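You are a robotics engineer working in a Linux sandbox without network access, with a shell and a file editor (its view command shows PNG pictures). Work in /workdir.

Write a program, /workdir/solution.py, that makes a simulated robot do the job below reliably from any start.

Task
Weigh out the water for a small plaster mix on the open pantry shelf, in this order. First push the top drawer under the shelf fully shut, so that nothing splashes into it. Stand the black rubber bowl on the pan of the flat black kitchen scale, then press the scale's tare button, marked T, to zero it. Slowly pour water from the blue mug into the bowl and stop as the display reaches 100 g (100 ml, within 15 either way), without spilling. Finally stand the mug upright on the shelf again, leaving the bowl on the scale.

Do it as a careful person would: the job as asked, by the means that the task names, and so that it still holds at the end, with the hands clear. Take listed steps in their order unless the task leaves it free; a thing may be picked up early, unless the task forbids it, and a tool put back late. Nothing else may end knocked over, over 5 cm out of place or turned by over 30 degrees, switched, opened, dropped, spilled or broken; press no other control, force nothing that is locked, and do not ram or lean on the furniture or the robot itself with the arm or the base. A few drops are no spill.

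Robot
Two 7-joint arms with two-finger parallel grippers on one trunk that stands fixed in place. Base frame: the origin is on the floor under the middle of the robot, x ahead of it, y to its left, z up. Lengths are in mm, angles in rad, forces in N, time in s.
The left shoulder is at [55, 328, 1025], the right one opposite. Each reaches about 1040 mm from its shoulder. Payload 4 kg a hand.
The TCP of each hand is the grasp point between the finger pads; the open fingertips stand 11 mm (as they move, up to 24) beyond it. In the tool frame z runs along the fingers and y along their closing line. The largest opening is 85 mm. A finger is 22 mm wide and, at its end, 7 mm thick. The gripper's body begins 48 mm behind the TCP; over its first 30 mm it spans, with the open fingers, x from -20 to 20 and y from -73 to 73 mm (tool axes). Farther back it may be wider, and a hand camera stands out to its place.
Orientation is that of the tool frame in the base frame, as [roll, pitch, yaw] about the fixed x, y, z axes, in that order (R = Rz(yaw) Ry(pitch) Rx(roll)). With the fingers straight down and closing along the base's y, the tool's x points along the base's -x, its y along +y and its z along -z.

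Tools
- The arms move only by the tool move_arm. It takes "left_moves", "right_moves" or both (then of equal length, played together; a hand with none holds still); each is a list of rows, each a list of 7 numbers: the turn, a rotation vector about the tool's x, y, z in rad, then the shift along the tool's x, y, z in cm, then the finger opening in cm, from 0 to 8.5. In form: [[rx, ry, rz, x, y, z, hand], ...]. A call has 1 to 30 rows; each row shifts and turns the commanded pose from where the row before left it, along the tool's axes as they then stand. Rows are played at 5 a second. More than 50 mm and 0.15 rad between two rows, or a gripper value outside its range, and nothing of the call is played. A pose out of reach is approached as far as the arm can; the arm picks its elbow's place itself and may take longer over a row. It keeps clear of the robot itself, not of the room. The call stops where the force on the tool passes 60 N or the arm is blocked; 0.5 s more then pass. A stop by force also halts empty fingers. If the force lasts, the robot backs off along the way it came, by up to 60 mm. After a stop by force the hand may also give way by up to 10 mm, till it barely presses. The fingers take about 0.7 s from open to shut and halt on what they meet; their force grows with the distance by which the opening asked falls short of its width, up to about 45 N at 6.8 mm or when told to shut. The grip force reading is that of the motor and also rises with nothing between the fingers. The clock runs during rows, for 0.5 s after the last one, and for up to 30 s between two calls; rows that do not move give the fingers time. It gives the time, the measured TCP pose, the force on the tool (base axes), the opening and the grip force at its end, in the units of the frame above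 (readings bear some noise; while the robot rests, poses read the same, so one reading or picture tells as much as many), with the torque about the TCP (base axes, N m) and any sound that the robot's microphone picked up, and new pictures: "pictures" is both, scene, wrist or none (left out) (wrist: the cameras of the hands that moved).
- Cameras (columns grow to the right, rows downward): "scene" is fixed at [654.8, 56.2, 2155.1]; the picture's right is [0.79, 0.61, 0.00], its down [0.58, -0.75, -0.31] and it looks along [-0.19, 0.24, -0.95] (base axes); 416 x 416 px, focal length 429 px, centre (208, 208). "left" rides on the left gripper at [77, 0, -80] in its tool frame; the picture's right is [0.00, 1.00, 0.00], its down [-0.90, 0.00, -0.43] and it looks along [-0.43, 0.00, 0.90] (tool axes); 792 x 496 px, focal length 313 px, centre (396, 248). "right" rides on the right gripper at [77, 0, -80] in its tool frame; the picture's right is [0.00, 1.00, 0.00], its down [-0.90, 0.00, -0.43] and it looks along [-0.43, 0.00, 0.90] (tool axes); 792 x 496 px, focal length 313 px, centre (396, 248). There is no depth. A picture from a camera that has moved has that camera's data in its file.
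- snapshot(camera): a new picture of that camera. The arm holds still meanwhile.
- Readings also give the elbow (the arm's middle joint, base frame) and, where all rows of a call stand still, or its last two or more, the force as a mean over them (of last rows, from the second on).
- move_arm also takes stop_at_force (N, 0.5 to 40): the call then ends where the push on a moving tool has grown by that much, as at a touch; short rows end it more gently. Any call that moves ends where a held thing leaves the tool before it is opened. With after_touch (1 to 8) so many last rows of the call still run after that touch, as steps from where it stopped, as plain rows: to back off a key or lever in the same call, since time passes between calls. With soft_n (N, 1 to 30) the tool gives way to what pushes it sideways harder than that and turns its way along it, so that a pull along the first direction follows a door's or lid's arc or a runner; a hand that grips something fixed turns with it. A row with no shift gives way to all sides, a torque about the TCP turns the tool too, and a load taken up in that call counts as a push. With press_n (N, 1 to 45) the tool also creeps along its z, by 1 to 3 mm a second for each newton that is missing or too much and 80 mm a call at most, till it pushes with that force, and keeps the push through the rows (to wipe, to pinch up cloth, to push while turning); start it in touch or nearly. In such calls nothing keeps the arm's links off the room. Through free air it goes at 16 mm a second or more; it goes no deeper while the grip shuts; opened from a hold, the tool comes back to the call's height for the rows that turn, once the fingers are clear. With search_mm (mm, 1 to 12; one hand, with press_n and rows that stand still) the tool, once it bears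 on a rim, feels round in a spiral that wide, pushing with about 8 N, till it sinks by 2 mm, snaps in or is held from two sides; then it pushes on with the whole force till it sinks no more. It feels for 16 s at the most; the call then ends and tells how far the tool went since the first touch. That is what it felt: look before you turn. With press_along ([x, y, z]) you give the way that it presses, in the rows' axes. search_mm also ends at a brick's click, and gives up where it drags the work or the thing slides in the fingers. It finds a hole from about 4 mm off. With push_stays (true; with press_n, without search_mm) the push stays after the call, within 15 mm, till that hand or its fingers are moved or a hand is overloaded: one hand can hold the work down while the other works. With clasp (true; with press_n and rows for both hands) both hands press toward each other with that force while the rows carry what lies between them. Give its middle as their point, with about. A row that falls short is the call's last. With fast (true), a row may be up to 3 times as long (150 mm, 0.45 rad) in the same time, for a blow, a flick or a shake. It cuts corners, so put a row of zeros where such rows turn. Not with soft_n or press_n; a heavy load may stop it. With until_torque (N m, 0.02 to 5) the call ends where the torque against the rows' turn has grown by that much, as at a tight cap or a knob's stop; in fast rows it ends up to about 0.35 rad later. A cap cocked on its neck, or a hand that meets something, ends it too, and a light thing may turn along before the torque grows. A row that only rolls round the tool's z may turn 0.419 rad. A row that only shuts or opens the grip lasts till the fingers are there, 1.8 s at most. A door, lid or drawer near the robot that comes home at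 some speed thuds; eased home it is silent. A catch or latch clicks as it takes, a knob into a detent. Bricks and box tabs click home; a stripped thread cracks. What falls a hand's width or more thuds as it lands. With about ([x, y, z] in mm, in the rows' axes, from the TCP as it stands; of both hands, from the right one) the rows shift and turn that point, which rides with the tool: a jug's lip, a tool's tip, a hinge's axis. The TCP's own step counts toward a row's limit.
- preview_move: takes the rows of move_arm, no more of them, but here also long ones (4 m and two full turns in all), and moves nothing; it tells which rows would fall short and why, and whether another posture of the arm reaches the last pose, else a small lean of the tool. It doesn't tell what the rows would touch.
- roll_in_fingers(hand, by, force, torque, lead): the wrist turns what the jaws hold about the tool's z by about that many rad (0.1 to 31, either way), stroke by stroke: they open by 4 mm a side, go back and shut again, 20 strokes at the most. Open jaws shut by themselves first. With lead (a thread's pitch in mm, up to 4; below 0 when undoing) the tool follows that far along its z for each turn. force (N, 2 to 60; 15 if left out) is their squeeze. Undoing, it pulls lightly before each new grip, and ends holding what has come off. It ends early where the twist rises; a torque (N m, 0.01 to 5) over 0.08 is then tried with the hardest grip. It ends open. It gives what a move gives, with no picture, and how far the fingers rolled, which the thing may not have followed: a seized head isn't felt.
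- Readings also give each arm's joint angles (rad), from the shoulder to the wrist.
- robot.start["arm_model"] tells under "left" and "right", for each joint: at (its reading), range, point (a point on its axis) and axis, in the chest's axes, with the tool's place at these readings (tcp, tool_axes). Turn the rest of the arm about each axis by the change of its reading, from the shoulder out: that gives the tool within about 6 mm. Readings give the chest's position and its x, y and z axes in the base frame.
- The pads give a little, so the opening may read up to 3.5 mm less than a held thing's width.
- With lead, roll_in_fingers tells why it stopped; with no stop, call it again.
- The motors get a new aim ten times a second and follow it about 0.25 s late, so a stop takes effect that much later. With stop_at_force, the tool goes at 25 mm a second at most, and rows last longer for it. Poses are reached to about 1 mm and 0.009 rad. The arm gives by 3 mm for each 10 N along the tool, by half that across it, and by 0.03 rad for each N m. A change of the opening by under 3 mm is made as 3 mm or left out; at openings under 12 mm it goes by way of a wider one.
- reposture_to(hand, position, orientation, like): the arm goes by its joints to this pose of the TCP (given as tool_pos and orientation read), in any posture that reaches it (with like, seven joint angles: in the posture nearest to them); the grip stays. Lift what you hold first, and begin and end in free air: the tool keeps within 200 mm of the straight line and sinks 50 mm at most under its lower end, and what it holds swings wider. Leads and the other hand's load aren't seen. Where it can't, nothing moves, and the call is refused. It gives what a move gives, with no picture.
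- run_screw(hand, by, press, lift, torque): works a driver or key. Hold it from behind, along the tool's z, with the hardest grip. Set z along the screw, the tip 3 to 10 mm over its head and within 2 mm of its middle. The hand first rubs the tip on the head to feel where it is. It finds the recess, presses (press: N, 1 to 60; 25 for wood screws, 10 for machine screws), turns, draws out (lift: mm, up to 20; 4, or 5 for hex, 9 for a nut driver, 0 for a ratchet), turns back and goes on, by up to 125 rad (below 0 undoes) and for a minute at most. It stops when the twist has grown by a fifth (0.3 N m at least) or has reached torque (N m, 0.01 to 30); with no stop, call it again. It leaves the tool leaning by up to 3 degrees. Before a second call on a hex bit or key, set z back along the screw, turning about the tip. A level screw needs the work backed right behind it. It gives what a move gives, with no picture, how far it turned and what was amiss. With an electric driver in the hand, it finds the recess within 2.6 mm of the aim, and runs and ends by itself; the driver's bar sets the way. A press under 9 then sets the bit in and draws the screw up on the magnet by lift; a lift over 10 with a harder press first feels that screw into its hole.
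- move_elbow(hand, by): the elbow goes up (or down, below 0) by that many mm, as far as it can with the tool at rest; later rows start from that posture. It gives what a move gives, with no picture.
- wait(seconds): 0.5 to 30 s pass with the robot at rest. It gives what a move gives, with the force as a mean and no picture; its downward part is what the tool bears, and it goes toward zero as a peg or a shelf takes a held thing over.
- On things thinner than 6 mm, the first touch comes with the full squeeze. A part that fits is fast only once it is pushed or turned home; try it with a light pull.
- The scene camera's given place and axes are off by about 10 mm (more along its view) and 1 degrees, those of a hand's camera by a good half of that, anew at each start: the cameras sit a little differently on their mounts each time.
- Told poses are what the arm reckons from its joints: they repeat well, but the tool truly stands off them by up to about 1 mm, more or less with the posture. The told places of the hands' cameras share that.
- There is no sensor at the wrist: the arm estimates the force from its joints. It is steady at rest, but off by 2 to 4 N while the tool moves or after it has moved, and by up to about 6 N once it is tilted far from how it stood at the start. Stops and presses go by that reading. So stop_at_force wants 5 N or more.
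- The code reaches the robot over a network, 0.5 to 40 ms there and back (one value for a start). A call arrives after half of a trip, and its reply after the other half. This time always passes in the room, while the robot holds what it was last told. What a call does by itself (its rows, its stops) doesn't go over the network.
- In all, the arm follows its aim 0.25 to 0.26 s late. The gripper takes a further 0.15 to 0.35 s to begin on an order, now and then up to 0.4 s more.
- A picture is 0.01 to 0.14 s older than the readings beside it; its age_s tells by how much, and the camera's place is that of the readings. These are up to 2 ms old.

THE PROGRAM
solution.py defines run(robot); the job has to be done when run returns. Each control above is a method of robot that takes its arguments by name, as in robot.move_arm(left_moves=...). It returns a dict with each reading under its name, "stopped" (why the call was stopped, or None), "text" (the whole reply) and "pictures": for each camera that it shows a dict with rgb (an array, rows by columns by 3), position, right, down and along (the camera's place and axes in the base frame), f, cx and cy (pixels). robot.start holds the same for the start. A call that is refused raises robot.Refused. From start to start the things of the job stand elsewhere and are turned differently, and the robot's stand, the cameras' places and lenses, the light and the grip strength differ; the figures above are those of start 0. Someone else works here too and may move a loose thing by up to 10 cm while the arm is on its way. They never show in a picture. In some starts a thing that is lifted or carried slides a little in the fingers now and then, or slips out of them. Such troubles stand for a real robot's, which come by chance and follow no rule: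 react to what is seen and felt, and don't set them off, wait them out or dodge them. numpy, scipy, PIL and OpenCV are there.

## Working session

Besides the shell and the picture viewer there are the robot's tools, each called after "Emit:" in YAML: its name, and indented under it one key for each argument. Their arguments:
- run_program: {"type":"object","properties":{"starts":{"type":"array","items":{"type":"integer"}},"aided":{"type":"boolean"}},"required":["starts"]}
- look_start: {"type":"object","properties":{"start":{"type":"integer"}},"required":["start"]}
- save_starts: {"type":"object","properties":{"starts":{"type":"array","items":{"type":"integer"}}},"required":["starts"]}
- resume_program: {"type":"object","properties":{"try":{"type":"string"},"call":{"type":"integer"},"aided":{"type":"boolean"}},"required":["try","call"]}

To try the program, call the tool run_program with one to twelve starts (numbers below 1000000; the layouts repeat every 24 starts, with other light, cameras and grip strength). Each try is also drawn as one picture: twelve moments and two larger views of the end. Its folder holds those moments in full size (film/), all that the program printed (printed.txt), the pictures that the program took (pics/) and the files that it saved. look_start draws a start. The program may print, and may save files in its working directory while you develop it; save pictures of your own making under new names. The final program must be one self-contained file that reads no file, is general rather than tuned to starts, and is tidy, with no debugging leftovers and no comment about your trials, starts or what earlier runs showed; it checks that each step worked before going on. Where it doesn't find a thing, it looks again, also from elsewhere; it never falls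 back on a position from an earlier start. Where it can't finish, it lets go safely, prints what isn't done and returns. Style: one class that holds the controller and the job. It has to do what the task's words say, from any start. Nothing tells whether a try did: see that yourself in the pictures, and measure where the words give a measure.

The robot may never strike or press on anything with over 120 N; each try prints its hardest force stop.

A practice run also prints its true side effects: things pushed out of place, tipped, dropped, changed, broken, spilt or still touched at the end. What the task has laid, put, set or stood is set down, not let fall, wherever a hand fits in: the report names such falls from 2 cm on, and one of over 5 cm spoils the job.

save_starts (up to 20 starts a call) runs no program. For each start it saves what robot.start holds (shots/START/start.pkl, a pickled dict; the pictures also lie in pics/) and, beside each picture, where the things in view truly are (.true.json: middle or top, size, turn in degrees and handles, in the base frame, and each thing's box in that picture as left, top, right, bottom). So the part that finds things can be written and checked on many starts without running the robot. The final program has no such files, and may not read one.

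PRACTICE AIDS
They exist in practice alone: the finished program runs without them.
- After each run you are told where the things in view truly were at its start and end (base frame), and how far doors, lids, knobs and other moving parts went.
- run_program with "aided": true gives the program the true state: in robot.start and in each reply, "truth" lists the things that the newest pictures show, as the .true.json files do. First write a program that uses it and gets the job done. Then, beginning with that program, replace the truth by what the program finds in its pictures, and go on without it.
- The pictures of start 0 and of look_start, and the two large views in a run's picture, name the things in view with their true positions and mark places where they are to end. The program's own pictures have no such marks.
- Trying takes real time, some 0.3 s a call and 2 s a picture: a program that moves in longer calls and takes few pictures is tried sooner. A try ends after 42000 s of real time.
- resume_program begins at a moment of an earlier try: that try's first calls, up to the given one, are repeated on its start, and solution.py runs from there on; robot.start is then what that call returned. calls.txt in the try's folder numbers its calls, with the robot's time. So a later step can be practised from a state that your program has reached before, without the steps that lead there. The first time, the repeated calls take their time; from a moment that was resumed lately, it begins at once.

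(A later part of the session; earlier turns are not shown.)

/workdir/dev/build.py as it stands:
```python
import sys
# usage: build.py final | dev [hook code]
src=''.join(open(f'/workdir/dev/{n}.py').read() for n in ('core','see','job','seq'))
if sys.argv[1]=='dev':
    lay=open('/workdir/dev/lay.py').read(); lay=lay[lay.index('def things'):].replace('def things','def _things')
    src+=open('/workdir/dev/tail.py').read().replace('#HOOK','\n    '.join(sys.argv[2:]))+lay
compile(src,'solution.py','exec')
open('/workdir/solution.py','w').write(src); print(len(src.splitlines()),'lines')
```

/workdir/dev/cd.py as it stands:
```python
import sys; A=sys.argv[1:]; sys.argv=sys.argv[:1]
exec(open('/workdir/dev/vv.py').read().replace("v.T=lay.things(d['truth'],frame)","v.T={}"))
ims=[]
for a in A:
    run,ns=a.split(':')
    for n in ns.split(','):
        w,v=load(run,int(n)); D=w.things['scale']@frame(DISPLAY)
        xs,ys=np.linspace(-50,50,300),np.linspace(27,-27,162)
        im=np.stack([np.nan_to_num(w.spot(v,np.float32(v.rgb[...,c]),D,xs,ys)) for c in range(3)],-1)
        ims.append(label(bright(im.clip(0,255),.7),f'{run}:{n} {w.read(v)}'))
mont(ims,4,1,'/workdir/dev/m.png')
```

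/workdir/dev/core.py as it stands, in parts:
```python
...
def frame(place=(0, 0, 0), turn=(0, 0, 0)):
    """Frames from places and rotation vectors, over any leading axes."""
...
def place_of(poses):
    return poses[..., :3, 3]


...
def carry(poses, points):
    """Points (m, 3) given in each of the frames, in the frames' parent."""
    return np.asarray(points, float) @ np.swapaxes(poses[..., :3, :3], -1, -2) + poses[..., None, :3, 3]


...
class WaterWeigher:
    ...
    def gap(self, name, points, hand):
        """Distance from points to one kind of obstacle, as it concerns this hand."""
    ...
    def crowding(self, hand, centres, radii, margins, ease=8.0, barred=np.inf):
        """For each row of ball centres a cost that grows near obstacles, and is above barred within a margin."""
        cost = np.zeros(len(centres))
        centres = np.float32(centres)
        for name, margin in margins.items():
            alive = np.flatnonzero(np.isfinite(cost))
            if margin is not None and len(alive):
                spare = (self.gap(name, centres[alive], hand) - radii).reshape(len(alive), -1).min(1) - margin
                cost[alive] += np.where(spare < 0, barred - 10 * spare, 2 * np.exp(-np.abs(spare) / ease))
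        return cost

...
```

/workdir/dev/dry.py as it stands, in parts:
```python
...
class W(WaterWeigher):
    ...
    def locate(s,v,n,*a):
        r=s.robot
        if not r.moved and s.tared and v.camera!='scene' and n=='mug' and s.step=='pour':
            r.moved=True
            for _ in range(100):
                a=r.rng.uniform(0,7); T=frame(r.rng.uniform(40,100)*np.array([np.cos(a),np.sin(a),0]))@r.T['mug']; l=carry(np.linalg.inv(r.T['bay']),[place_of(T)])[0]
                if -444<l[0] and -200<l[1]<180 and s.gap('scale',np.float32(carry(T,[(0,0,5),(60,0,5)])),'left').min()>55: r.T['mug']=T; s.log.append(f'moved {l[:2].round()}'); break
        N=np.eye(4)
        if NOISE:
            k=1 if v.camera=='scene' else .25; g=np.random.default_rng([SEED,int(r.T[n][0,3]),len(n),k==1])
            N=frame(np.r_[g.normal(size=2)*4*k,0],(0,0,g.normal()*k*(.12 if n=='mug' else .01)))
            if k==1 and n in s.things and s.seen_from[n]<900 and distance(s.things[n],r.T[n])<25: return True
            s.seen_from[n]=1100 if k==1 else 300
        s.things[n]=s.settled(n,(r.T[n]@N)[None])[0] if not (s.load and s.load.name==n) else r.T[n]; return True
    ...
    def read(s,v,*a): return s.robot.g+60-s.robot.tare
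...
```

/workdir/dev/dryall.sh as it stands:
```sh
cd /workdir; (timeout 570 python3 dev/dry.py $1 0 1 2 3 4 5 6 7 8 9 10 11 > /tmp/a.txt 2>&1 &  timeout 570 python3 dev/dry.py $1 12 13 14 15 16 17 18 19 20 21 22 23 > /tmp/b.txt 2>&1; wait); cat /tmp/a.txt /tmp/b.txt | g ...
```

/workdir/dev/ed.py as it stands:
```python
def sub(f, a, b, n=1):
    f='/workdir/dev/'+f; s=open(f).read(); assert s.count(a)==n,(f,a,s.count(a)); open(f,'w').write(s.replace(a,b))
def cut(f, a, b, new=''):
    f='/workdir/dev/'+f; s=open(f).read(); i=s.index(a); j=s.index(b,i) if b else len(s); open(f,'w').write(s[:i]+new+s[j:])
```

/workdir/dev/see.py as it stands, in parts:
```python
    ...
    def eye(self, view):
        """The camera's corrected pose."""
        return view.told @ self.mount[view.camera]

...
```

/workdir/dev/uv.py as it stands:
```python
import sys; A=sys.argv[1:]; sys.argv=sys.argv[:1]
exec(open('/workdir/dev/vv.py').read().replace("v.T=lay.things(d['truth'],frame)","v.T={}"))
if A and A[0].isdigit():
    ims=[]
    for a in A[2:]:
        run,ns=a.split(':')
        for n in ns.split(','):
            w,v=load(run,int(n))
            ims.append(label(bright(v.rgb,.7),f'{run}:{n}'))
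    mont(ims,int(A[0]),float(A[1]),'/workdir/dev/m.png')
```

```bash
cd /workdir; cat > /tmp/e.py <<'EOF'
exec(open('/workdir/dev/ed.py').read())
sub('core.py',"np.where(spare < 0, barred - 10 * spare, 2 * np.exp(-np.abs(spare) / ease))","np.where(spare < 0, barred - 10 * spare.clip(max=0), 2 * np.exp(-np.abs(spare) / ease))")
sub('dry.py',"        N=np.eye(4)\n","""        if '-b' in sys.argv and not r.__dict__.get('bm') and v.camera!='scene' and n=='bowl' and s.__dict__.get('step')=='bowl':
            r.bm=True
            for _ in range(100):
                a=r.rng.uniform(0,7); T=frame(r.rng.uniform(40,100)*np.array([np.cos(a),np.sin(a),0]))@r.T['bowl']; l=carry(np.linalg.inv(r.T['bay']),[place_of(T)])[0]
                if abs(l[0])<447 and -205<l[1]<195 and s.gap('scale',np.float32(carry(T,[(0,0,5)])),'left').min()>57: r.T['bowl']=T; s.log.append(f'bmoved {l[:2].round()}'); break
        N=np.eye(4)
""")
sub('dryall.sh',"$1","$*",2)
EOF
python3 /tmp/e.py; awk 'length>120' dev/core.py dev/job.py dev/seq.py; sh dev/dryall.sh -n -b; sh dev/dryall.sh -n -b
```

```text
 0 bmoved [370. -91.] pour:l6.9(4s) | setbacks 0 calls 130 t 251 wall 78 robot 70 strain 0.5 cpu 15  
 1 bmoved [ 313. -177.] | setbacks 0 calls 129 t 249 wall 97 robot 69 strain 0.3 cpu 8  
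 2 D4/0.3/0.3 bmoved [ 129. -197.] | setbacks 0 calls 136 t 265 wall 20 robot 84 strain 0.5 cpu 10  
 3 D5/0.0/0.0 bmoved [342.  72.] | setbacks 0 calls 131 t 261 wall 36 robot 70 strain 0.6 cpu 10  
 4 D4/0.5/0.3 bmoved [427.  46.] watc2| setbacks 0 calls 142 t 281 wall 21 robot 54 strain 0.6 cpu 10  
 5 D4/0.3/0.3 bmoved [109.  23.] D3/0.2/0.0 | setbacks 0 calls 140 t 273 wall 14 robot 82 strain 0.5 cpu 10  
 6 D4/0.3/0.3 bmoved [ 210. -132.] D4/0.7/0.0 | setbacks 0 calls 137 t 266 wall 31 robot 47 strain 0.7 cpu 9  
 7 D4/0.4/0.3 bmoved [ 389. -122.] D3/0.9/0.1 | setbacks 0 calls 134 t 262 wall 13 robot 56 strain 0.9 cpu 9  
 8 D4/0.4/0.3 bmoved [257.  80.] D3/0.6/0.2 | setbacks 0 calls 135 t 264 wall 27 robot 58 strain 0.6 cpu 8  
 9 D3/0.3/0.3 D3/0.2/0.0 bmoved [ 352. -121.] watc2| setbacks 0 calls 137 t 264 wall 33 robot 61 strain 0.6 cpu 11  
 10 D3/0.3/0.3 D3/0.2/0.0 bmoved [ 239. -205.] pour:NONE mug_mug_pour:NONE mug_mug_| setbacks 0 calls 189 t 353 wall 34 robot 74 strain 0.7 cpu 16  
 11 D3/0.3/0.3 D3/0.2/0.0 bmoved [353. -71.] | setbacks 0 calls 127 t 251 wall 38 robot 62 strain 0.7 cpu 8  
 12 bmoved [ 271. -111.] | setbacks 0 calls 132 t 257 wall 33 robot 87 strain 0.7 cpu 8  
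 13 bmoved [260. -86.] | setbacks 0 calls 142 t 275 wall 49 robot 79 strain 0.6 cpu 12  
 14 bmoved [175. -53.] | setbacks 0 calls 137 t 258 wall 38 robot 60 strain 0.7 cpu 8  
 15 bmoved [175.  82.] watc2| setbacks 0 calls 128 t 243 wall 87 robot 56 strain 0.4 cpu 8  
 16 D3/0.3/0.3 D3/0.2/0.0 bmoved [ 354. -100.] D3/0.7/0.0 | setbacks 0 calls 136 t 263 wall 39 robot 60 strain 0.7 cpu 9  
 17 D4/0.6/0.0 bmoved [ 341. -184.] | setbacks 0 calls 141 t 277 wall 9 robot 71 strain 1.0 cpu 11  
 18 bmoved [ 201. -115.] | setbacks 0 calls 133 t 260 wall 19 robot 71 strain 0.7 cpu 8  
 19 D4/0.3/0.3 bmoved [ 407. -105.] | setbacks 0 calls 134 t 259 wall 40 robot 60 strain 0.6 cpu 8  
 20 bmoved [391.  26.] | setbacks 0 calls 127 t 248 wall 58 robot 30 strain 0.5 cpu 7  
 21 bmoved [ 167. -176.] | setbacks 0 calls 136 t 261 wall 33 robot 64 strain 0.4 cpu 7  
 22 bmoved [ 159. -125.] | setbacks 0 calls 130 t 252 wall 58 robot 100 strain 0.3 cpu 11  
 23 bmoved [385. -93.] | setbacks 0 calls 128 t 253 wall 64 robot 68 strain 0.5 cpu 11  

 0 bmoved [407.  -6.] pour:l6.8(5s) pour:l6.6(4s) | setbacks 0 calls 133 t 259 wall 98 robot 84 strain 0.5 cpu 16  
 1 bmoved [ 324. -140.] | setbacks 0 calls 127 t 242 wall 107 robot 66 strain 0.3 cpu 8  
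 2 D4/0.3/0.3 bmoved [  51. -109.] | setbacks 0 calls 137 t 266 wall 58 robot 53 strain 0.5 cpu 11  
 3 bmoved [312. -38.] | setbacks 0 calls 131 t 261 wall 18 robot 64 strain 0.5 cpu 11  
 4 D4/0.5/0.3 bmoved [443. -15.] watc2| setbacks 0 calls 143 t 281 wall 21 robot 53 strain 0.6 cpu 11  
 5 D4/0.3/0.3 bmoved [69. 74.] D4/0.8/0.0 | setbacks 0 calls 140 t 273 wall 17 robot 64 strain 0.8 cpu 12  
 6 D4/0.3/0.3 bmoved [ 300. -105.] | setbacks 0 calls 138 t 270 wall 29 robot 63 strain 0.7 cpu 9  
 7 D4/0.4/0.3 bmoved [ 419. -196.] D3/0.6/0.0 | setbacks 0 calls 138 t 272 wall 13 robot 42 strain 0.7 cpu 11  
 8 D4/0.4/0.3 bmoved [353. 155.] D6/0.5/0.0 D3/0.8/0.0 | setbacks 0 calls 135 t 263 wall 18 robot 90 strain 0.8 cpu 10  
 9 D3/0.3/0.3 D3/0.2/0.0 bmoved [372. -74.] watc2| setbacks 0 calls 134 t 254 wall 35 robot 64 strain 0.8 cpu 12  
 10 D3/0.3/0.3 D3/0.2/0.0 bmoved [ 249. -174.] pour:NONE mug_mug_| setbacks 0 calls 167 t 318 wall 20 robot 37 strain 0.7 cpu 13  
 11 D3/0.3/0.3 D3/0.2/0.0 bmoved [ 282. -107.] | setbacks 0 calls 127 t 249 wall 38 robot 62 strain 0.4 cpu 9  
 12 bmoved [ 285. -119.] | setbacks 0 calls 134 t 262 wall 23 robot 87 strain 0.3 cpu 9  
 13 D3/0.1/0.1 bmoved [251. -46.] | setbacks 0 calls 141 t 273 wall 30 robot 83 strain 0.7 cpu 14  
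 14 bmoved [211.  13.] | setbacks 0 calls 139 t 263 wall 34 robot 64 strain 0.4 cpu 9  
 15 bmoved [213.  71.] watc2| setbacks 0 calls 128 t 243 wall 86 robot 54 strain 0.4 cpu 9  
 16 D3/0.3/0.3 D3/0.2/0.0 bmoved [374.  48.] D3/0.6/0.0 watc2| setbacks 0 calls 135 t 259 wall 39 robot 40 strain 0.6 cpu 10  
 17 D4/0.6/0.0 bmoved [ 356. -123.] D4/0.1/0.0 | setbacks 0 calls 144 t 285 wall 18 robot 69 strain 0.6 cpu 13  
 18 bmoved [213.  14.] | setbacks 0 calls 133 t 261 wall 19 robot 72 strain 0.7 cpu 10  
 19 D4/0.3/0.3 bmoved [264. -76.] | setbacks 0 calls 134 t 257 wall 40 robot 62 strain 0.8 cpu 9  
 20 bmoved [272. -76.] | setbacks 0 calls 124 t 239 wall 47 robot 107 strain 0.7 cpu 8  
 21 bmoved [ 158. -182.] | setbacks 0 calls 133 t 253 wall 39 robot 64 strain 0.4 cpu 9  
 22 bmoved [216. -53.] | setbacks 0 calls 127 t 243 wall 47 robot 95 strain 0.3 cpu 12  
 23 bmoved [ 324. -120.] | setbacks 0 calls 127 t 249 wall 78 robot 68 strain 0.5 cpu 13  
```

```bash
cd /workdir; python3 dev/build.py dev
```

```text
1599 lines
```

Emit:
run_program:
  starts: [120,121,122,123,127,129,131,133,134,136,137,141]

```text
start 120: the program ran to its end; ended at 313 s after 200 calls; force stops 0; side effects: none; picture: runs/030_start120/film.png
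truly, at the start (base frame, mm): top pantry drawer middle [532.0, 483.0, 805.0], slid to 100.0 (shut 0.0, open 430.0); rubber bowl middle [841.0, 180.0, 1064.0], turned 175.0 degrees; kitchen scale pan top [606.0, 424.0, 1052.0], turned -45.0 degrees; mug middle [346.0, 488.0, 1081.0], turned 157.0 degrees; pantry shelf top [577.0, 548.0, 1034.0], turned -45.0 degrees; kitchen scale middle [593.0, 411.0, 1043.0], turned -45.0 degrees
truly, at the end (base frame, mm): rubber bowl middle [602.0, 425.0, 1082.0], turned 163.0 degrees; kitchen scale pan top [606.0, 424.0, 1052.0], turned -45.0 degrees; kitchen scale tare button middle [571.0, 311.0, 1053.0], slid to -0.0 (shut 0.0, open 2.0); mug middle [346.0, 490.0, 1081.0], turned 151.0 degrees; pantry shelf top [577.0, 548.0, 1034.0], turned -45.0 degrees
truly, parts that move: top pantry drawer slides from 0 (shut) to 430 (open) mm: 100 at the start, 0 to 100 on the way, -0 at the end; kitchen scale tare button slides from 0 (shut) to 2 (open) mm: -0 at the start, -0 to 1.7 on the way, -0 at the end
the display last showed 97 g

start 121: the program ran to its end; ended at 292 s after 195 calls; force stops 0; side effects: none; picture: runs/030_start121/film.png
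truly, at the start (base frame, mm): top pantry drawer middle [868.0, 65.0, 805.0], slid to 100.0 (shut 0.0, open 430.0); rubber bowl middle [750.0, -289.0, 1064.0], turned 15.0 degrees; kitchen scale pan top [878.0, -13.0, 1052.0], turned -90.0 degrees; mug middle [763.0, 302.0, 1081.0], turned 2.0 degrees; pantry shelf top [946.0, 79.0, 1034.0], turned -90.0 degrees
truly, at the end (base frame, mm): top pantry drawer middle [968.0, 65.0, 805.0], slid to -0.0 (shut 0.0, open 430.0); rubber bowl middle [887.0, -15.0, 1082.0], turned 39.0 degrees; kitchen scale pan top [878.0, -13.0, 1052.0], turned -90.0 degrees; kitchen scale tare button middle [774.0, -68.0, 1053.0], slid to -0.0 (shut 0.0, open 2.0); mug middle [766.0, 303.0, 1081.0], turned 4.0 degrees; pantry shelf top [946.0, 79.0, 1034.0], turned -90.0 degrees
truly, parts that move: top pantry drawer slides from 0 (shut) to 430 (open) mm: 100 at the start, -0 to 100 on the way, -0 at the end; kitchen scale tare button slides from 0 (shut) to 2 (open) mm: -0 at the start, -0 to 2 on the way, -0 at the end
the display last showed 96 g

start 122: the program ran to its end; ended at 334 s after 213 calls; force stops 0; side effects: none; picture: runs/030_start122/film.png
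truly, at the start (base frame, mm): top pantry drawer middle [718.0, 15.0, 805.0], slid to 100.0 (shut 0.0, open 430.0); rubber bowl middle [601.0, -8.0, 1064.0], turned -163.0 degrees; kitchen scale pan top [728.0, 166.0, 1052.0], turned -90.0 degrees; mug middle [635.0, 371.0, 1081.0], turned 23.0 degrees; pantry shelf top [796.0, 29.0, 1034.0], turned -90.0 degrees; kitchen scale middle [710.0, 166.0, 1043.0], turned -90.0 degrees
truly, at the end (base frame, mm): top pantry drawer middle [818.0, 15.0, 805.0], slid to -0.0 (shut 0.0, open 430.0); rubber bowl middle [730.0, 164.0, 1082.0], turned -161.0 degrees; kitchen scale pan top [728.0, 166.0, 1052.0], turned -90.0 degrees; kitchen scale tare button middle [624.0, 111.0, 1053.0], slid to -0.0 (shut 0.0, open 2.0); mug middle [638.0, 370.0, 1081.0], turned 24.0 degrees; pantry shelf top [796.0, 29.0, 1034.0], turned -90.0 degrees
truly, parts that move: top pantry drawer slides from 0 (shut) to 430 (open) mm: 100 at the start, -0 to 100 on the way, -0 at the end; kitchen scale tare button slides from 0 (shut) to 2 (open) mm: -0 at the start, -0 to 0.8 on the way, -0 at the end
the display last showed 101 g

start 123: the program ran to its end; ended at 337 s after 209 calls; force stops 0; side effects: none; picture: runs/030_start123/film.png
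truly, at the start (base frame, mm): top pantry drawer middle [718.0, -35.0, 805.0], slid to 100.0 (shut 0.0, open 430.0); rubber bowl middle [782.0, -401.0, 1064.0], turned -17.0 degrees; kitchen scale pan top [645.0, -20.0, 1052.0], turned -90.0 degrees; kitchen scale tare button middle [541.0, -75.0, 1053.0], slid to -0.0 (shut 0.0, open 2.0); mug middle [770.0, 387.0, 1081.0], turned 35.0 degrees; pantry shelf top [796.0, -21.0, 1034.0], turned -90.0 degrees; kitchen scale middle [627.0, -20.0, 1043.0], turned -90.0 degrees
truly, at the end (base frame, mm): rubber bowl middle [640.0, -22.0, 1082.0], turned 14.0 degrees; kitchen scale pan top [645.0, -20.0, 1052.0], turned -90.0 degrees; mug middle [771.0, 388.0, 1081.0], turned 35.0 degrees; pantry shelf top [796.0, -21.0, 1034.0], turned -90.0 degrees
truly, parts that move: top pantry drawer slides from 0 (shut) to 430 (open) mm: 100 at the start, -0 to 100 on the way, -0 at the end; kitchen scale tare button slides from 0 (shut) to 2 (open) mm: -0 at the start, -0 to 1.6 on the way, -0 at the end
the display last showed 100 g

start 127: the program ran to its end; ended at 366 s after 225 calls; force stops 0; side effects: none; picture: runs/030_start127/film.png
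truly, at the start (base frame, mm): top pantry drawer middle [718.0, 65.0, 805.0], slid to 100.0 (shut 0.0, open 430.0); rubber bowl middle [603.0, -293.0, 1064.0], turned -119.0 degrees; kitchen scale pan top [728.0, 46.0, 1052.0], turned -90.0 degrees; kitchen scale tare button middle [624.0, -9.0, 1053.0], slid to -0.0 (shut 0.0, open 2.0); mug middle [796.0, 497.0, 1081.0], turned 32.0 degrees; pantry shelf top [796.0, 79.0, 1034.0], turned -90.0 degrees
truly, at the end (base frame, mm): rubber bowl middle [723.0, 45.0, 1082.0], turned -73.0 degrees; kitchen scale pan top [728.0, 46.0, 1052.0], turned -90.0 degrees; mug middle [798.0, 497.0, 1081.0], turned 32.0 degrees; pantry shelf top [796.0, 79.0, 1034.0], turned -90.0 degrees
truly, parts that move: top pantry drawer slides from 0 (shut) to 430 (open) mm: 100 at the start, -0 to 100 on the way, -0 at the end; kitchen scale tare button slides from 0 (shut) to 2 (open) mm: -0 at the start, -0 to 2 on the way, -0 at the end
the display last showed 97 g

start 129: the program ran to its end; ended at 338 s after 211 calls; force stops 0; side effects: none; picture: runs/030_start129/film.png
truly, at the start (base frame, mm): top pantry drawer middle [718.0, 15.0, 805.0], slid to 100.0 (shut 0.0, open 430.0); rubber bowl middle [621.0, -349.0, 1064.0], turned -7.0 degrees; kitchen scale pan top [728.0, -164.0, 1052.0], turned -90.0 degrees; mug middle [743.0, 13.0, 1081.0], turned -167.0 degrees; kitchen scale middle [710.0, -164.0, 1043.0], turned -90.0 degrees
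truly, at the end (base frame, mm): top pantry drawer middle [818.0, 15.0, 805.0], slid to -0.0 (shut 0.0, open 430.0); rubber bowl middle [729.0, -165.0, 1082.0], turned 8.0 degrees; kitchen scale pan top [728.0, -164.0, 1052.0], turned -90.0 degrees; kitchen scale tare button middle [624.0, -219.0, 1053.0], slid to -0.0 (shut 0.0, open 2.0); mug middle [743.0, 13.0, 1081.0], turned -167.0 degrees; pantry shelf top [796.0, 29.0, 1034.0], turned -90.0 degrees
truly, parts that move: top pantry drawer slides from 0 (shut) to 430 (open) mm: 100 at the start, -0 to 100 on the way, -0 at the end; kitchen scale tare button slides from 0 (shut) to 2 (open) mm: -0 at the start, -0 to 0.9 on the way, -0 at the end
the display last showed 99 g

start 131: the program ran to its end; ended at 324 s after 210 calls; force stops 0; side effects: none; picture: runs/030_start131/film.png
truly, at the start (base frame, mm): top pantry drawer middle [718.0, 15.0, 805.0], slid to 100.0 (shut 0.0, open 430.0); rubber bowl middle [772.0, -293.0, 1064.0], turned -67.0 degrees; kitchen scale pan top [728.0, -106.0, 1052.0], turned -90.0 degrees; mug middle [623.0, 355.0, 1081.0], turned 169.0 degrees; pantry shelf top [796.0, 29.0, 1034.0], turned -90.0 degrees; kitchen scale middle [710.0, -106.0, 1043.0], turned -90.0 degrees
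truly, at the end (base frame, mm): rubber bowl middle [726.0, -105.0, 1082.0], turned -51.0 degrees; kitchen scale pan top [728.0, -106.0, 1052.0], turned -90.0 degrees; mug middle [624.0, 355.0, 1081.0], turned 169.0 degrees; pantry shelf top [796.0, 29.0, 1034.0], turned -90.0 degrees
truly, parts that move: top pantry drawer slides from 0 (shut) to 430 (open) mm: 100 at the start, -0 to 100 on the way, -0 at the end; kitchen scale tare button slides from 0 (shut) to 2 (open) mm: -0 at the start, -0 to 1 on the way, -0 at the end
the display last showed 97 g

start 133: the program ran to its end; ended at 329 s after 210 calls; force stops 0; side effects: none; picture: runs/030_start133/film.png
truly, at the start (base frame, mm): top pantry drawer middle [718.0, 65.0, 805.0], slid to 100.0 (shut 0.0, open 430.0); rubber bowl middle [655.0, -189.0, 1064.0], turned 156.0 degrees; kitchen scale pan top [635.0, 80.0, 1052.0], turned -90.0 degrees; mug middle [688.0, 347.0, 1081.0], turned -77.0 degrees; pantry shelf top [796.0, 79.0, 1034.0], turned -90.0 degrees; kitchen scale middle [617.0, 80.0, 1043.0], turned -90.0 degrees
truly, at the end (base frame, mm): rubber bowl middle [634.0, 79.0, 1082.0], turned -154.0 degrees; kitchen scale pan top [635.0, 80.0, 1052.0], turned -90.0 degrees; kitchen scale tare button middle [531.0, 25.0, 1053.0], slid to -0.0 (shut 0.0, open 2.0); mug middle [690.0, 346.0, 1081.0], turned -77.0 degrees; pantry shelf top [796.0, 79.0, 1034.0], turned -90.0 degrees
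truly, parts that move: top pantry drawer slides from 0 (shut) to 430 (open) mm: 100 at the start, -0 to 100 on the way, -0 at the end; kitchen scale tare button slides from 0 (shut) to 2 (open) mm: -0 at the start, -0 to 1 on the way, -0 at the end
the display last showed 97 g

start 134: the program ran to its end; ended at 390 s after 253 calls; force stops 0; side effects: none; picture: runs/030_start134/film.png
truly, at the start (base frame, mm): top pantry drawer middle [768.0, 15.0, 805.0], slid to 100.0 (shut 0.0, open 430.0); rubber bowl middle [828.0, -124.0, 1064.0], turned 107.0 degrees; kitchen scale pan top [778.0, 98.0, 1052.0], turned -90.0 degrees; mug middle [917.0, 250.0, 1081.0], turned 7.0 degrees; pantry shelf top [846.0, 29.0, 1034.0], turned -90.0 degrees
truly, at the end (base frame, mm): rubber bowl middle [772.0, 99.0, 1082.0], turned 122.0 degrees; kitchen scale pan top [778.0, 98.0, 1052.0], turned -90.0 degrees; mug middle [917.0, 250.0, 1081.0], turned 8.0 degrees; pantry shelf top [846.0, 29.0, 1034.0], turned -90.0 degrees
truly, parts that move: top pantry drawer slides from 0 (shut) to 430 (open) mm: 100 at the start, 0 to 100 on the way, -0 at the end; kitchen scale tare button slides from 0 (shut) to 2 (open) mm: -0 at the start, -0 to -0 on the way, -0 at the end
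the display last showed 100 g

start 136: the program ran to its end; ended at 427 s after 269 calls; force stops 0; side effects: spilled 25 ml or g; something was spilt; picture: runs/030_start136/film.png
truly, at the start (base frame, mm): top pantry drawer middle [718.0, 15.0, 805.0], slid to 100.0 (shut 0.0, open 430.0); rubber bowl middle [753.0, -366.0, 1064.0], turned 78.0 degrees; kitchen scale pan top [728.0, -156.0, 1052.0], turned -90.0 degrees; kitchen scale tare button middle [624.0, -211.0, 1053.0], slid to -0.0 (shut 0.0, open 2.0); mug middle [780.0, 91.0, 1081.0], turned 123.0 degrees; pantry shelf top [796.0, 29.0, 1034.0], turned -90.0 degrees; kitchen scale middle [710.0, -156.0, 1043.0], turned -90.0 degrees
truly, at the end (base frame, mm): top pantry drawer middle [818.0, 15.0, 805.0], slid to -0.0 (shut 0.0, open 430.0); rubber bowl middle [732.0, -152.0, 1082.0], turned 116.0 degrees; kitchen scale pan top [728.0, -156.0, 1052.0], turned -90.0 degrees; kitchen scale tare button middle [624.0, -211.0, 1053.0], slid to -0.0 (shut 0.0, open 2.0); mug middle [736.0, 40.0, 1081.0], turned 99.0 degrees; pantry shelf top [796.0, 29.0, 1034.0], turned -90.0 degrees
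truly, parts that move: top pantry drawer slides from 0 (shut) to 430 (open) mm: 100 at the start, -0 to 100 on the way, -0 at the end; kitchen scale tare button slides from 0 (shut) to 2 (open) mm: -0 at the start, -0 to 1.4 on the way, -0 at the end
setback: the vessel slipped from the fingers
the display last showed 99 g

start 137: the program ran to its end; ended at 330 s after 207 calls; force stops 0; side effects: none; picture: runs/030_start137/film.png
truly, at the start (base frame, mm): top pantry drawer middle [718.0, -35.0, 805.0], slid to 100.0 (shut 0.0, open 430.0); rubber bowl middle [602.0, -405.0, 1064.0], turned 157.0 degrees; kitchen scale pan top [681.0, -20.0, 1052.0], turned -90.0 degrees; mug middle [656.0, 401.0, 1081.0], turned 93.0 degrees; pantry shelf top [796.0, -21.0, 1034.0], turned -90.0 degrees; kitchen scale middle [663.0, -20.0, 1043.0], turned -90.0 degrees
truly, at the end (base frame, mm): rubber bowl middle [682.0, -22.0, 1082.0], turned -139.0 degrees; kitchen scale pan top [681.0, -20.0, 1052.0], turned -90.0 degrees; mug middle [657.0, 401.0, 1081.0], turned 94.0 degrees; pantry shelf top [796.0, -21.0, 1034.0], turned -90.0 degrees
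truly, parts that move: top pantry drawer slides from 0 (shut) to 430 (open) mm: 100 at the start, -0 to 100 on the way, -0 at the end; kitchen scale tare button slides from 0 (shut) to 2 (open) mm: -0 at the start, -0 to 1.3 on the way, -0 at the end
the display last showed 98 g

start 141: the program ran to its end; ended at 302 s after 201 calls; force stops 0; side effects: none; picture: runs/030_start141/film.png
truly, at the start (base frame, mm): top pantry drawer middle [768.0, 15.0, 805.0], slid to 100.0 (shut 0.0, open 430.0); rubber bowl middle [694.0, -90.0, 1064.0], turned -81.0 degrees; kitchen scale pan top [778.0, 212.0, 1052.0], turned -90.0 degrees; mug middle [866.0, 417.0, 1081.0], turned 160.0 degrees; pantry shelf top [846.0, 29.0, 1034.0], turned -90.0 degrees; kitchen scale middle [760.0, 212.0, 1043.0], turned -90.0 degrees
truly, at the end (base frame, mm): rubber bowl middle [775.0, 212.0, 1082.0], turned -43.0 degrees; kitchen scale pan top [778.0, 212.0, 1052.0], turned -90.0 degrees; mug middle [866.0, 417.0, 1081.0], turned 159.0 degrees; pantry shelf top [846.0, 29.0, 1034.0], turned -90.0 degrees
truly, parts that move: top pantry drawer slides from 0 (shut) to 430 (open) mm: 100 at the start, -0 to 100 on the way, -0 at the end; kitchen scale tare button slides from 0 (shut) to 2 (open) mm: -0 at the start, -0 to 2 on the way, -0 at the end
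the display last showed 99 g
```

```bash
cd /workdir; grep -v STRAY runs/030_start134/log.txt | cut -c1-200 | sed -n '18,100p'
```

```text
[  113| 60.0] == shut_drawer
[  113| 60.0] PLAN drawer_ways right 1.1 [ -60.  -253.3  -76.9] veer -39 dip 25 []
[  139| 74.5]   grip right 0.0 27.3
[  166| 82.5]   feel right 12 True [ -58.1 -251.6  -76. ] to go 36.4 F [-5.4, 1.5, 2.0] []
[  185| 94.2] == survey
[  186| 94.2]   v8 scene bay (0.86,) 0.85 None
[  187| 94.2]   v8 scene mug True (0.41, 0.41) q0.53 [-217.    52.7    0. ] 
[  187| 94.2]   v8 scene scale True (1.0, 1.0) q0.9 [-65.7 -84.5   0. ] 
[  188| 94.2]   v8 scene bowl True (1.0, 1.0, 'E', 1.0) q0.84 [158.1 -13.4   0. ] 
[  188| 94.2] == place_bowl
[  188| 94.2] PLAN bowl_ways right 2.8 [102.7 -34.1  55.2] veer -11 dip 40 []
[  214|107.2]   v9 right bowl True (0.83, 0.83, 'E', 0.83) q0.81 [149.7 -14.2   0. ] 
[  214|107.2] PLAN bowl_ways right 2.4 [ 94.6 -35.5  55.2] veer -11 dip 40 []
[  223|112.0]   feel right 12 False [ 96.3 -52.   94.3] to go 1.4 F [-2.5, -0.3, -0.7] []
[  226|113.0]   v10 right bowl True (0.76, 0.76, 'E', 0.76) q0.76 [148.9 -14.6   0. ] 
[  233|116.6]   feel right 10 False [ 92.3 -36.3  56.6] to go 2.1 F [-3.0, 0.7, -0.2] []
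[  236|118.0]   grip right 7.2 34.0
[  261|125.4]   v11 right scale True (0.21, 0.18) q0.17 [-72.1 -84.5   0. ] 
[  270|128.9]   feel right 6 True [-110.5 -113.1   75.1] to go 32.0 F [-2.6, 0.5, 0.2] []
[  283|134.9]   v12 right mug True (0.64, 0.64) q0.61 [-225.2   63.1    0. ] 
[  283|134.9]   v12 right scale True (0.57, 0.54) q0.46 [-72.1 -84.5   0. ] 
[  283|134.9]   v12 right bowl True (0.76, 0.81, 'E', 0.79) q0.27 [-72.7 -68.7  18. ] 
[  300|144.2] == survey
[  301|144.2]   v13 scene bay (0.86,) 0.85 None
[  304|144.2]   v13 scene mug True (0.42, 0.42) q0.54 [-225.2   63.1    0. ] 
[  305|144.2]   v13 scene scale True (1.0, 1.0) q0.83 [-72.1 -84.5   0. ] 
[  305|144.2]   v13 scene bowl True (0.71, 0.65, 'E', 0.76) q0.36 [-72.7 -68.7  18. ] 
[  305|144.2] == tare
[  305|144.2] PLAN tare_ways right 1.3 [ -12.3 -178.9   39.4] veer 0 dip 45 []
[  324|155.5]   grip right 0.0 26.7
[  328|156.5]   v14 right scale True (0.62, 0.62) q0.42 [-72.1 -84.5   0. ] 
[  328|156.5]   v14 right bowl True (0.63, 0.7, 'E', 0.95) q0.58 [-72.1 -66.5  18. ] 
[  328|156.5] PLAN tare_ways right 1.0 [ -14.4 -175.4   40.7] veer 0 dip 55 []
[  342|163.5]   feel right 12 False [ -15.1 -175.5   58.9] to go 1.1 F [-3.1, 0.6, -0.5] []
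[  346|164.5]   v15 right scale True (0.54, 0.54) q0.4 [-72.6 -81.    0. ] 
[  346|164.5]   v15 right bowl True (0.52, 0.33, 'E', 0.57) q0.14 [-78.7 -98.9  18. ] 
[  372|178.4] == survey
[  372|178.4]   v16 scene bay (0.86,) 0.84 None
[  374|178.4]   v16 scene mug True (0.43, 0.43) q0.53 [-225.2   63.1    0. ] 
[  375|178.4]   v16 scene scale True (0.85, 0.72) q0.54 [-72.6 -81.    0. ] 
[  376|178.4]   v16 scene bowl True (0.8, 0.8, 'E', 0.85) q0.44 [-78.7 -98.9  18. ] 
[  376|178.4] == place_bowl
[  377|178.4] PLAN bowl_ways left 1.8 [ -24.4 -122.3   74.2] veer 14 dip 49 []
[  399|190.9]   v17 left mug True (0.7, 0.7) q0.59 [-224.4   58.7    0. ] 
[  400|190.9]   v17 left scale True (0.56, 0.56) q0.43 [-72.6 -81.    0. ] 
[  400|190.9]   v17 left bowl True (0.63, 0.65, 'E', 0.79) q0.75 [-78.7 -98.9  18. ] 
[  400|190.9] PLAN bowl_ways left 1.5 [ -24.4 -122.3   74.2] veer 14 dip 49 []
[  407|195.1]   feel left 12 False [ -27.  -136.4  114.1] to go 0.9 F [-1.6, 1.2, 1.1] []
[  409|196.1]   v18 left mug True (0.69, 0.69) q0.51 [-225.4   58.5    0. ] 
[  410|196.1]   v18 left bowl True (0.65, 0.64, 'E', 0.7) q0.64 [-78.7 -98.9  18. ] 
[  417|200.0]   feel left 10 False [ -24.6 -121.7   74.1] to go 0.7 F [-1.4, 2.2, 0.2] []
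[  420|201.1]   grip left 6.0 32.9
[  433|205.3]   v19 left scale True (0.22, 0.17) q0.12 [-74.1 -86.7   0. ] 
[  443|208.6]   feel left 6 True [ -27.2 -104.5   73.9] to go 29.7 F [-2.3, 0.5, 1.6] []
[  456|214.6]   v20 left mug True (0.78, 0.79) q0.56 [-224.2   57.9    0. ] 
[  456|214.6]   v20 left scale True (0.67, 0.66) q0.5 [-74.1 -86.7   0. ] 
[  456|214.6]   v20 left bowl True (0.84, 0.83, 'E', 0.74) q0.75 [-73.7 -71.9  18. ] 
[  468|221.6] == survey
[  469|221.6]   v21 scene bay (0.86,) 0.85 None
[  470|221.6]   v21 scene mug True (0.4, 0.4) q0.5 [-224.2   57.9    0. ] 
[  470|221.6]   v21 scene scale True (0.95, 0.95) q0.79 [-74.1 -86.7   0. ] 
[  471|221.6]   v21 scene bowl True (0.68, 0.67, 'E', 0.77) q0.33 [-73.7 -71.9  18. ] 
[  471|221.6] == tare
[  471|221.6] PLAN tare_ways left 1.2 [ -21.6 -177.8   40.7] veer 0 dip 55 []
[  487|232.5]   grip left 0.0 26.1
[  491|233.5]   v22 left scale True (0.55, 0.53) q0.43 [-74.1 -86.7   0. ] 
[  491|233.5]   v22 left bowl True (0.76, 0.82, 'E', 0.97) q0.82 [-74.1 -71.7  18. ] 
[  491|233.5] PLAN tare_ways left 0.9 [ -21.6 -177.8   40.7] veer 0 dip 55 []
[  501|239.2]   feel left 12 False [ -21.2 -177.8   59.8] to go 0.4 F [-2.5, 1.5, 0.5] []
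[  505|240.3]   v23 left scale True (0.33, 0.35) q0.31 [-73.2 -83.4   0. ] 
[  505|240.3]   v23 left bowl True (0.5, 0.46, 'E', 0.62) q0.36 [-73.1 -72.5  18. ] 
[  513|244.5]   feel left 8 False [ -21.7 -174.4   43.4] to go 5.2 F [-2.8, 0.7, 5.6] ['heard: click']
[  526|250.3]   v24 left scale True (0.62, 0.61) q0.47 [-73.2 -83.4   0. ] 
[  526|250.3]   v24 left bowl True (0.76, 0.83, 'E', 0.97) q0.82 [-73.1 -72.5  18. ] 
[  526|250.3]   v24 READ 0 (0.87,) 
[  538|257.8] == survey
[  539|257.8]   v25 scene bay (0.86,) 0.85 None
[  540|257.8]   v25 scene mug True (0.43, 0.43) q0.5 [-224.2   57.9    0. ] 
[  541|257.8]   v25 scene scale True (0.95, 0.96) q0.82 [-73.2 -83.4   0. ] 
[  541|257.8]   v25 scene bowl True (0.69, 0.65, 'E', 0.8) q0.25 [-73.1 -72.5  18. ] 
[  541|257.8] == pour
[  542|257.8] PLAN watch_ways right 3.9 [   2.8 -277.3  132.9] veer 0 dip 20 [16043]
[  542|257.8] PLAN pour_ways left 8.2 [-224.2   57.9   70. ] veer -12 dip 10 [-40, -18]
```

```bash
cd /workdir; grep -v STRAY runs/030_start136/log.txt | cut -c1-200 | sed -n '55,175p'
```

```text
[  369|186.4]   v16 right scale True (0.74, 0.74) q0.64 [184.  -85.2   0. ] 
[  370|186.4]   v16 right bowl True (0.78, 0.83, 'E', 0.92) q0.78 [180.9 -64.2  18. ] 
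[  370|186.4]   v16 READ 0 (0.99,) 
[  382|193.2] == survey
[  383|193.2]   v17 scene bay (0.78,) 0.75 None
[  384|193.2]   v17 scene mug True (0.31, 0.31) q0.51 [-46.9  -3.7   0. ] 
[  384|193.2]   v17 scene scale True (1.0, 1.0) q0.92 [184.  -85.2   0. ] 
[  385|193.2]   v17 scene bowl True (0.63, 0.5, 'E', 0.61) q0.42 [180.9 -64.2  18. ] 
[  385|193.2] == pour
[  386|193.2] PLAN watch_ways left 4.5 [  98.3 -271.3  132.9] veer 0 dip 20 [16043]
[  386|193.2] PLAN pour_ways right 12.9 [-46.9  -3.7  70. ] veer 36 dip 30 [-30, 15]
[  414|208.6]   v18 right mug True (0.7, 0.72) q0.68 [-48.2  -1.9   0. ] 
[  415|208.6] PLAN watch_ways left 4.6 [ 127.1 -290.2  132.9] veer 18 dip 20 [16043]
[  415|208.6] PLAN pour_ways right 13.0 [-48.2  -1.9  70. ] veer 36 dip 30 [-30, 15]
[  425|213.8]   feel right 12 False [  2.8 -26.8 101.8] to go 1.3 F [-2.5, -0.6, -0.6] []
[  429|214.8]   v19 right mug True (0.74, 0.73) q0.81 [-47.9  -2.8   0. ] 
[  439|219.5]   feel right 10 False [-47.1  -4.2  69.9] to go 1.6 F [-2.1, -0.1, 0.6] []
[  444|221.4]   grip right 78.4 41.8
[  444|221.4] PLAN watch_ways left 4.5 [ 127.1 -290.2  132.9] veer 18 dip 20 [16043]
[  475|231.8]   v20 left scale True (0.78, 0.78) q0.58 [184.  -85.2   0. ] 
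[  475|231.8]   v20 left bowl True (0.72, 0.72, 'E', 0.91) q0.65 [180.9 -64.2  18. ] 
[  476|231.8]   v20 READ 0 (0.98,) tilt 0.0
[  483|234.2]   v21 gauge 0.67 [ 1.1 -1.1  1.4] [-0.  0.  0.] w 78.4 
[  483|234.2] PLAN carry_ways right 8.0 [ 19.8 -33.4 170.6] veer 24 dip 30 []
[  499|236.6]   v22 gauge 0.67 [-0.4  0.2 -0.2] [-0. -0.  0.] w 78.4 
[  525|238.2] SETBACK in ['g']
[ 1468|260.9] == survey
[ 1469|260.9]   v23 scene bay (0.78,) 0.74 None
[ 1470|260.9]   v23 scene mug True (0.24, 0.13) q0.54 [ 18.4 -32.6  16.4] 
[ 1471|260.9]   v23 scene scale True (1.0, 1.0) q0.92 [184.  -85.2   0. ] 
[ 1471|260.9]   v23 scene bowl True (0.6, 0.5, 'E', 0.63) q0.36 [180.9 -64.2  18. ] 
[ 1471|260.9] == pour
[ 1472|260.9] PLAN watch_ways left 4.8 [ 127.1 -290.2  132.9] veer 18 dip 20 [16043]
[ 1472|260.9] PLAN pour_ways right 10.3 [ 18.4 -32.6  86.4] veer 24 dip 40 [-40, 15]
[ 1507|272.8]   v24 right mug True (0.85, 0.13) q0.77 [  9.3 -56.4   0. ] 
[ 1509|272.8] PLAN watch_ways left 5.1 [ 107.6 -330.7  186.5] veer 20 dip 20 [20054]
[ 1509|272.8] PLAN pour_ways right 9.1 [  9.3 -56.4  70. ] veer 24 dip 40 [-40, 15]
[ 1526|278.9]   feel right 12 False [ 47.9 -87.8 111.1] to go 0.8 F [-0.8, -0.6, -0.8] []
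[ 1531|279.9]   v25 right mug True (0.87, 0.88) q0.87 [  9.1 -56.7   0. ] 
[ 1545|284.8]   feel right 10 False [  8.9 -56.8  69.3] to go 0.7 F [-1.0, -0.4, 0.6] []
[ 1554|286.4]   grip right 78.8 41.7
[ 1554|286.4] PLAN watch_ways left 4.8 [ 127.1 -290.2  132.9] veer 18 dip 20 [16043]
[ 1612|300.7]   v26 left scale True (0.69, 0.7) q0.47 [184.  -85.2   0. ] 
[ 1612|300.7]   v26 left bowl True (0.56, 0.53, 'E', 0.74) q0.48 [180.9 -64.2  18. ] 
[ 1612|300.7]   v26 READ 0 (0.99,) tilt 0.0
[ 1623|302.9]   v27 gauge 0.68 [0.1 0.6 1.4] [ 0.  0. -0.] w 78.8 
[ 1623|302.9] PLAN carry_ways right 6.6 [ 26.5 -61.3 170.6] veer 21 dip 40 []
[ 1632|304.3]   v28 gauge 0.64 [-0.1 -0.4  0.2] [0. 0. 0.] w 78.8 
[ 1651|307.6]   v29 gauge 0.68 [ 0.1  0.3 -0.2] [ 0. -0. -0.] w 78.8 
[ 1668|310.8]   v30 gauge 0.64 [-0.5 -0.7  0. ] [-0. -0. -0.] w 78.8 
[ 1675|311.9]   v31 left scale True (0.78, 0.78) q0.54 [184.  -85.2   0. ] 
[ 1675|311.9]   v31 left bowl True (0.52, 0.42, 'E', 0.72) q0.31 [180.9 -64.2  18. ] 
[ 1675|311.9]   v31 READ 0 (0.99,) tilt 0.0
[ 1724|316.7]   v32 READ 0 (0.98,) tilt 18.4
[ 1728|316.7]   v33 gauge 0.59 [-0.7 -0.1  0.3] [-0.  0. -0.] w 78.8 
[ 1737|318.7]   v34 READ 0 (0.98,) tilt 24.3
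[ 1740|318.7]   v35 gauge 0.64 [ 0.9 -0.5 -0.2] [ 0. -0.  0.] w 78.8 
[ 1863|321.1]   v36 READ 0 (0.98,) tilt 29.9
[ 1899|321.1]   v37 gauge 0.61 [-0.3 -0.4  0. ] [0. 0. 0.] w 78.8 
[ 2049|323.1]   v38 READ 0 (0.99,) tilt 34.9
[ 2085|323.1]   v39 gauge 0.57 [-0.1  0.3 -0.5] [-0.  0. -0.] w 78.8 
[ 2258|325.1]   v40 READ 0 (0.99,) tilt 39.3
[ 2295|325.1]   v41 gauge 0.61 [-0.2 -0.3  0.6] [-0.  0. -0.] w 78.8 
[ 2480|327.1]   v42 READ 0 (0.98,) tilt 43.3
[ 2520|327.1]   v43 gauge 0.59 [ 1.2 -1.2 -0.2] [ 0. -0.  0.] w 78.0 
[ 2678|329.1]   v44 READ 0 (0.99,) tilt 46.8
[ 2716|329.1]   v45 gauge 0.55 [0.6 0.1 0.3] [-0. -0. -0.] w 78.0 
[ 2863|331.1]   v46 READ 0 (0.99,) tilt 49.9
[ 2903|331.1]   v47 gauge 0.64 [-0.1 -0.5 -0.4] [-0. -0.  0.] w 78.0 
[ 3062|332.9]   v48 READ 0 (0.98,) tilt 52.7
[ 3113|332.9]   v49 gauge 0.64 [-0.2  0.4 -0.3] [-0. -0.  0.] w 78.0 
[ 3347|334.7]   v50 READ 17 (0.99,) tilt 55.3
[ 3403|334.7]   v51 gauge 0.64 [ 0.4 -0.2  0.6] [-0. -0. -0.] w 78.0 
[ 3647|336.5]   v52 READ 33 (0.99,) tilt 58.0
[ 3719|336.5]   v53 gauge 0.66 [-0.7 -0.2 -0.1] [ 0. -0. -0.] w 78.0 
[ 4020|338.6]   v54 READ 49 (0.99,) tilt 60.6
[ 4092|338.6]   v55 gauge 0.64 [ 0.4  0.2 -0. ] [ 0. -0. -0.] w 78.0 
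[ 4334|340.4]   v56 READ 64 (0.97,) tilt 63.2
[ 4395|340.4]   v57 gauge 0.66 [-0.   0.4  0.4] [ 0.  0. -0.] w 78.0 
[ 4631|342.3]   v58 READ 77 (0.99,) tilt 65.9
[ 4674|342.3]   v59 gauge 0.64 [ 0.2 -0.  -0.2] [ 0.  0. -0.] w 78.0 
[ 4832|344.1]   v60 READ 92 (0.97,) tilt 68.3
[ 4863|344.1]   v61 gauge 0.68 [-0.5  0.4 -0.3] [ 0. -0.  0.] w 78.0 
[ 4956|346.0]   v62 READ 103 (0.98,) tilt 69.4
[ 4975|346.0]   v63 gauge 0.61 [ 0.2 -0.5  0.2] [-0.  0. -0.] w 78.0 
[ 5095|352.0]   v64 READ 99 (0.98,) tilt 55.4
[ 5099|352.0]   v65 gauge 0.66 [-0.2  0.2  0.2] [-0.  0. -0.] w 78.0 
[ 5099|352.0] == put_back
[ 5181|365.4]   v66 gauge 0.59 [-0.1  0.9 -0.7] [-0. -0. -0.] w 78.0 
[ 5205|368.7]   v67 gauge 0.61 [0.7 0.4 0.1] [-0. -0. -0.] w 78.0 
[ 5218|371.1]   v68 gauge 0.59 [-0.2 -0.1  0.1] [ 0.  0. -0.] w 78.0 
[ 5226|372.4]   v69 gauge 0.66 [ 0.1  0.1 -0.4] [ 0. -0. -0.] w 78.0 
[ 5237|375.3]   feel right 6 True [ 10.2 -56.9  71.7] to go 32.6 F [-2.2, -0.9, -1.1] []
[ 5254|380.9]   v70 right mug True (0.84, 0.84) q0.81 [  6.2 -54.8   0. ] 
[ 5300|400.2] == survey
[ 5302|400.2]   v71 scene bay (0.78,) 0.73 None
[ 5303|400.2]   v71 scene mug False (0.17, 0.17) q0.49  
[ 5304|400.2]   v71 scene scale True (0.97, 0.97) q0.9 [184.  -85.2   0. ] 
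[ 5304|400.2]   v71 scene bowl True (0.33, 0.29, 'E', 0.49) q0.53 [180.9 -64.2  18. ] 
[ 5304|400.2] PLAN lookout_ways left 1.2 [-150.  -373.9  292.1] veer 23 dip 33 []
[ 5333|414.4] PLAN lookout_ways right 1.3 [  68.2 -374.8  292.1] veer -24 dip 33 []
[ 5363|426.5]   v72 left mug True (0.65, 0.64) q0.39 [  6.2 -54.8   0. ] 
[ 5364|426.5]   v72 left scale True (0.71, 0.71) q0.39 [184.  -85.2   0. ] 
[ 5364|426.5]   v72 left bowl True (0.51, 0.49, 'E', 0.85) q0.42 [180.9 -64.2  18. ] 
[ 5365|426.5]   v73 right mug True (0.69, 0.69) q0.55 [  6.2 -54.8   0. ] 
[ 5366|426.5]   v73 right scale True (0.72, 0.72) q0.6 [184.  -85.2   0. ] 
[ 5366|426.5]   v73 right bowl True (0.67, 0.51, 'E', 0.68) q0.26 [180.9 -64.2  18. ] 
[ 5366|426.5] END setbacks 1
```

View /workdir/runs/030_start136/film.png

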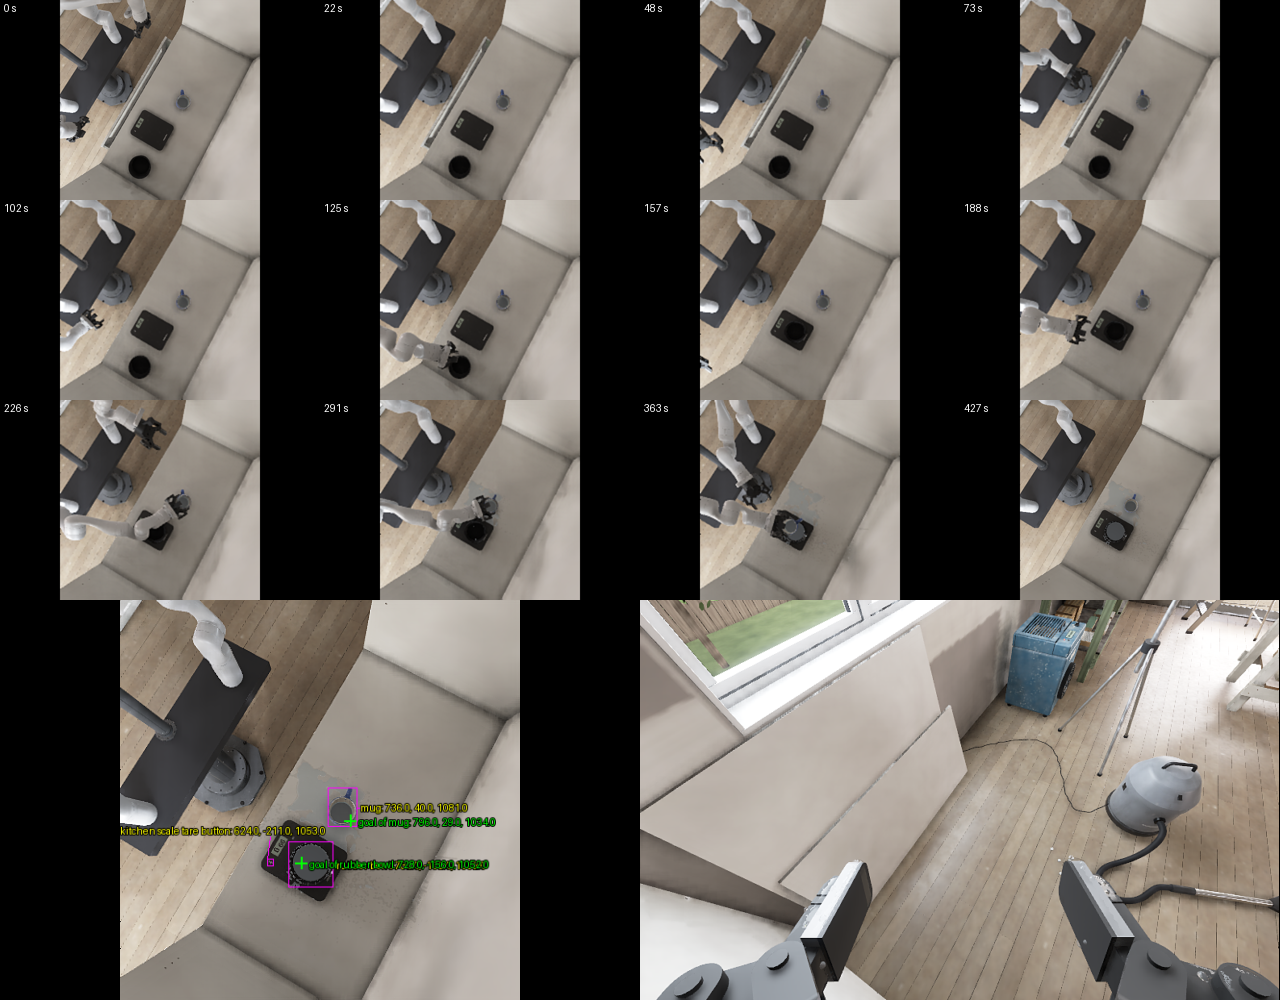

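```bash
cd /workdir; ls runs/030_start136 | head -20; grep -n -E "23[4-9]\.|24[0-4]\." runs/030_start136/calls.txt | cut -c1-400; python3 dev/cd.py 030_start134:14,22,24; cp dev/m.png dev/m2.png;  python3 dev/uv.py 2 1.0 030_start136:21,22,24,25
```

```text
calls.txt
film
film.png
log.txt
pics
printed.txt
rep.txt
solution.py
view001.pkl
view002.pkl
view003.pkl
view004.pkl
view005.pkl
view006.pkl
view007.pkl
view008.pkl
view009.pkl
view010.pkl
view011.pkl
view012.pkl
126:126 234.2 s move_arm
127:127 234.2 s snapshot
128:128 236.6 s move_arm
129:129 236.7 s snapshot
130:130 238.2 s move_arm
131:131 239.3 s move_arm
132:132 240.0 s move_arm
133:133 241.8 s move_arm
134:134 244.4 s reposture_to
```

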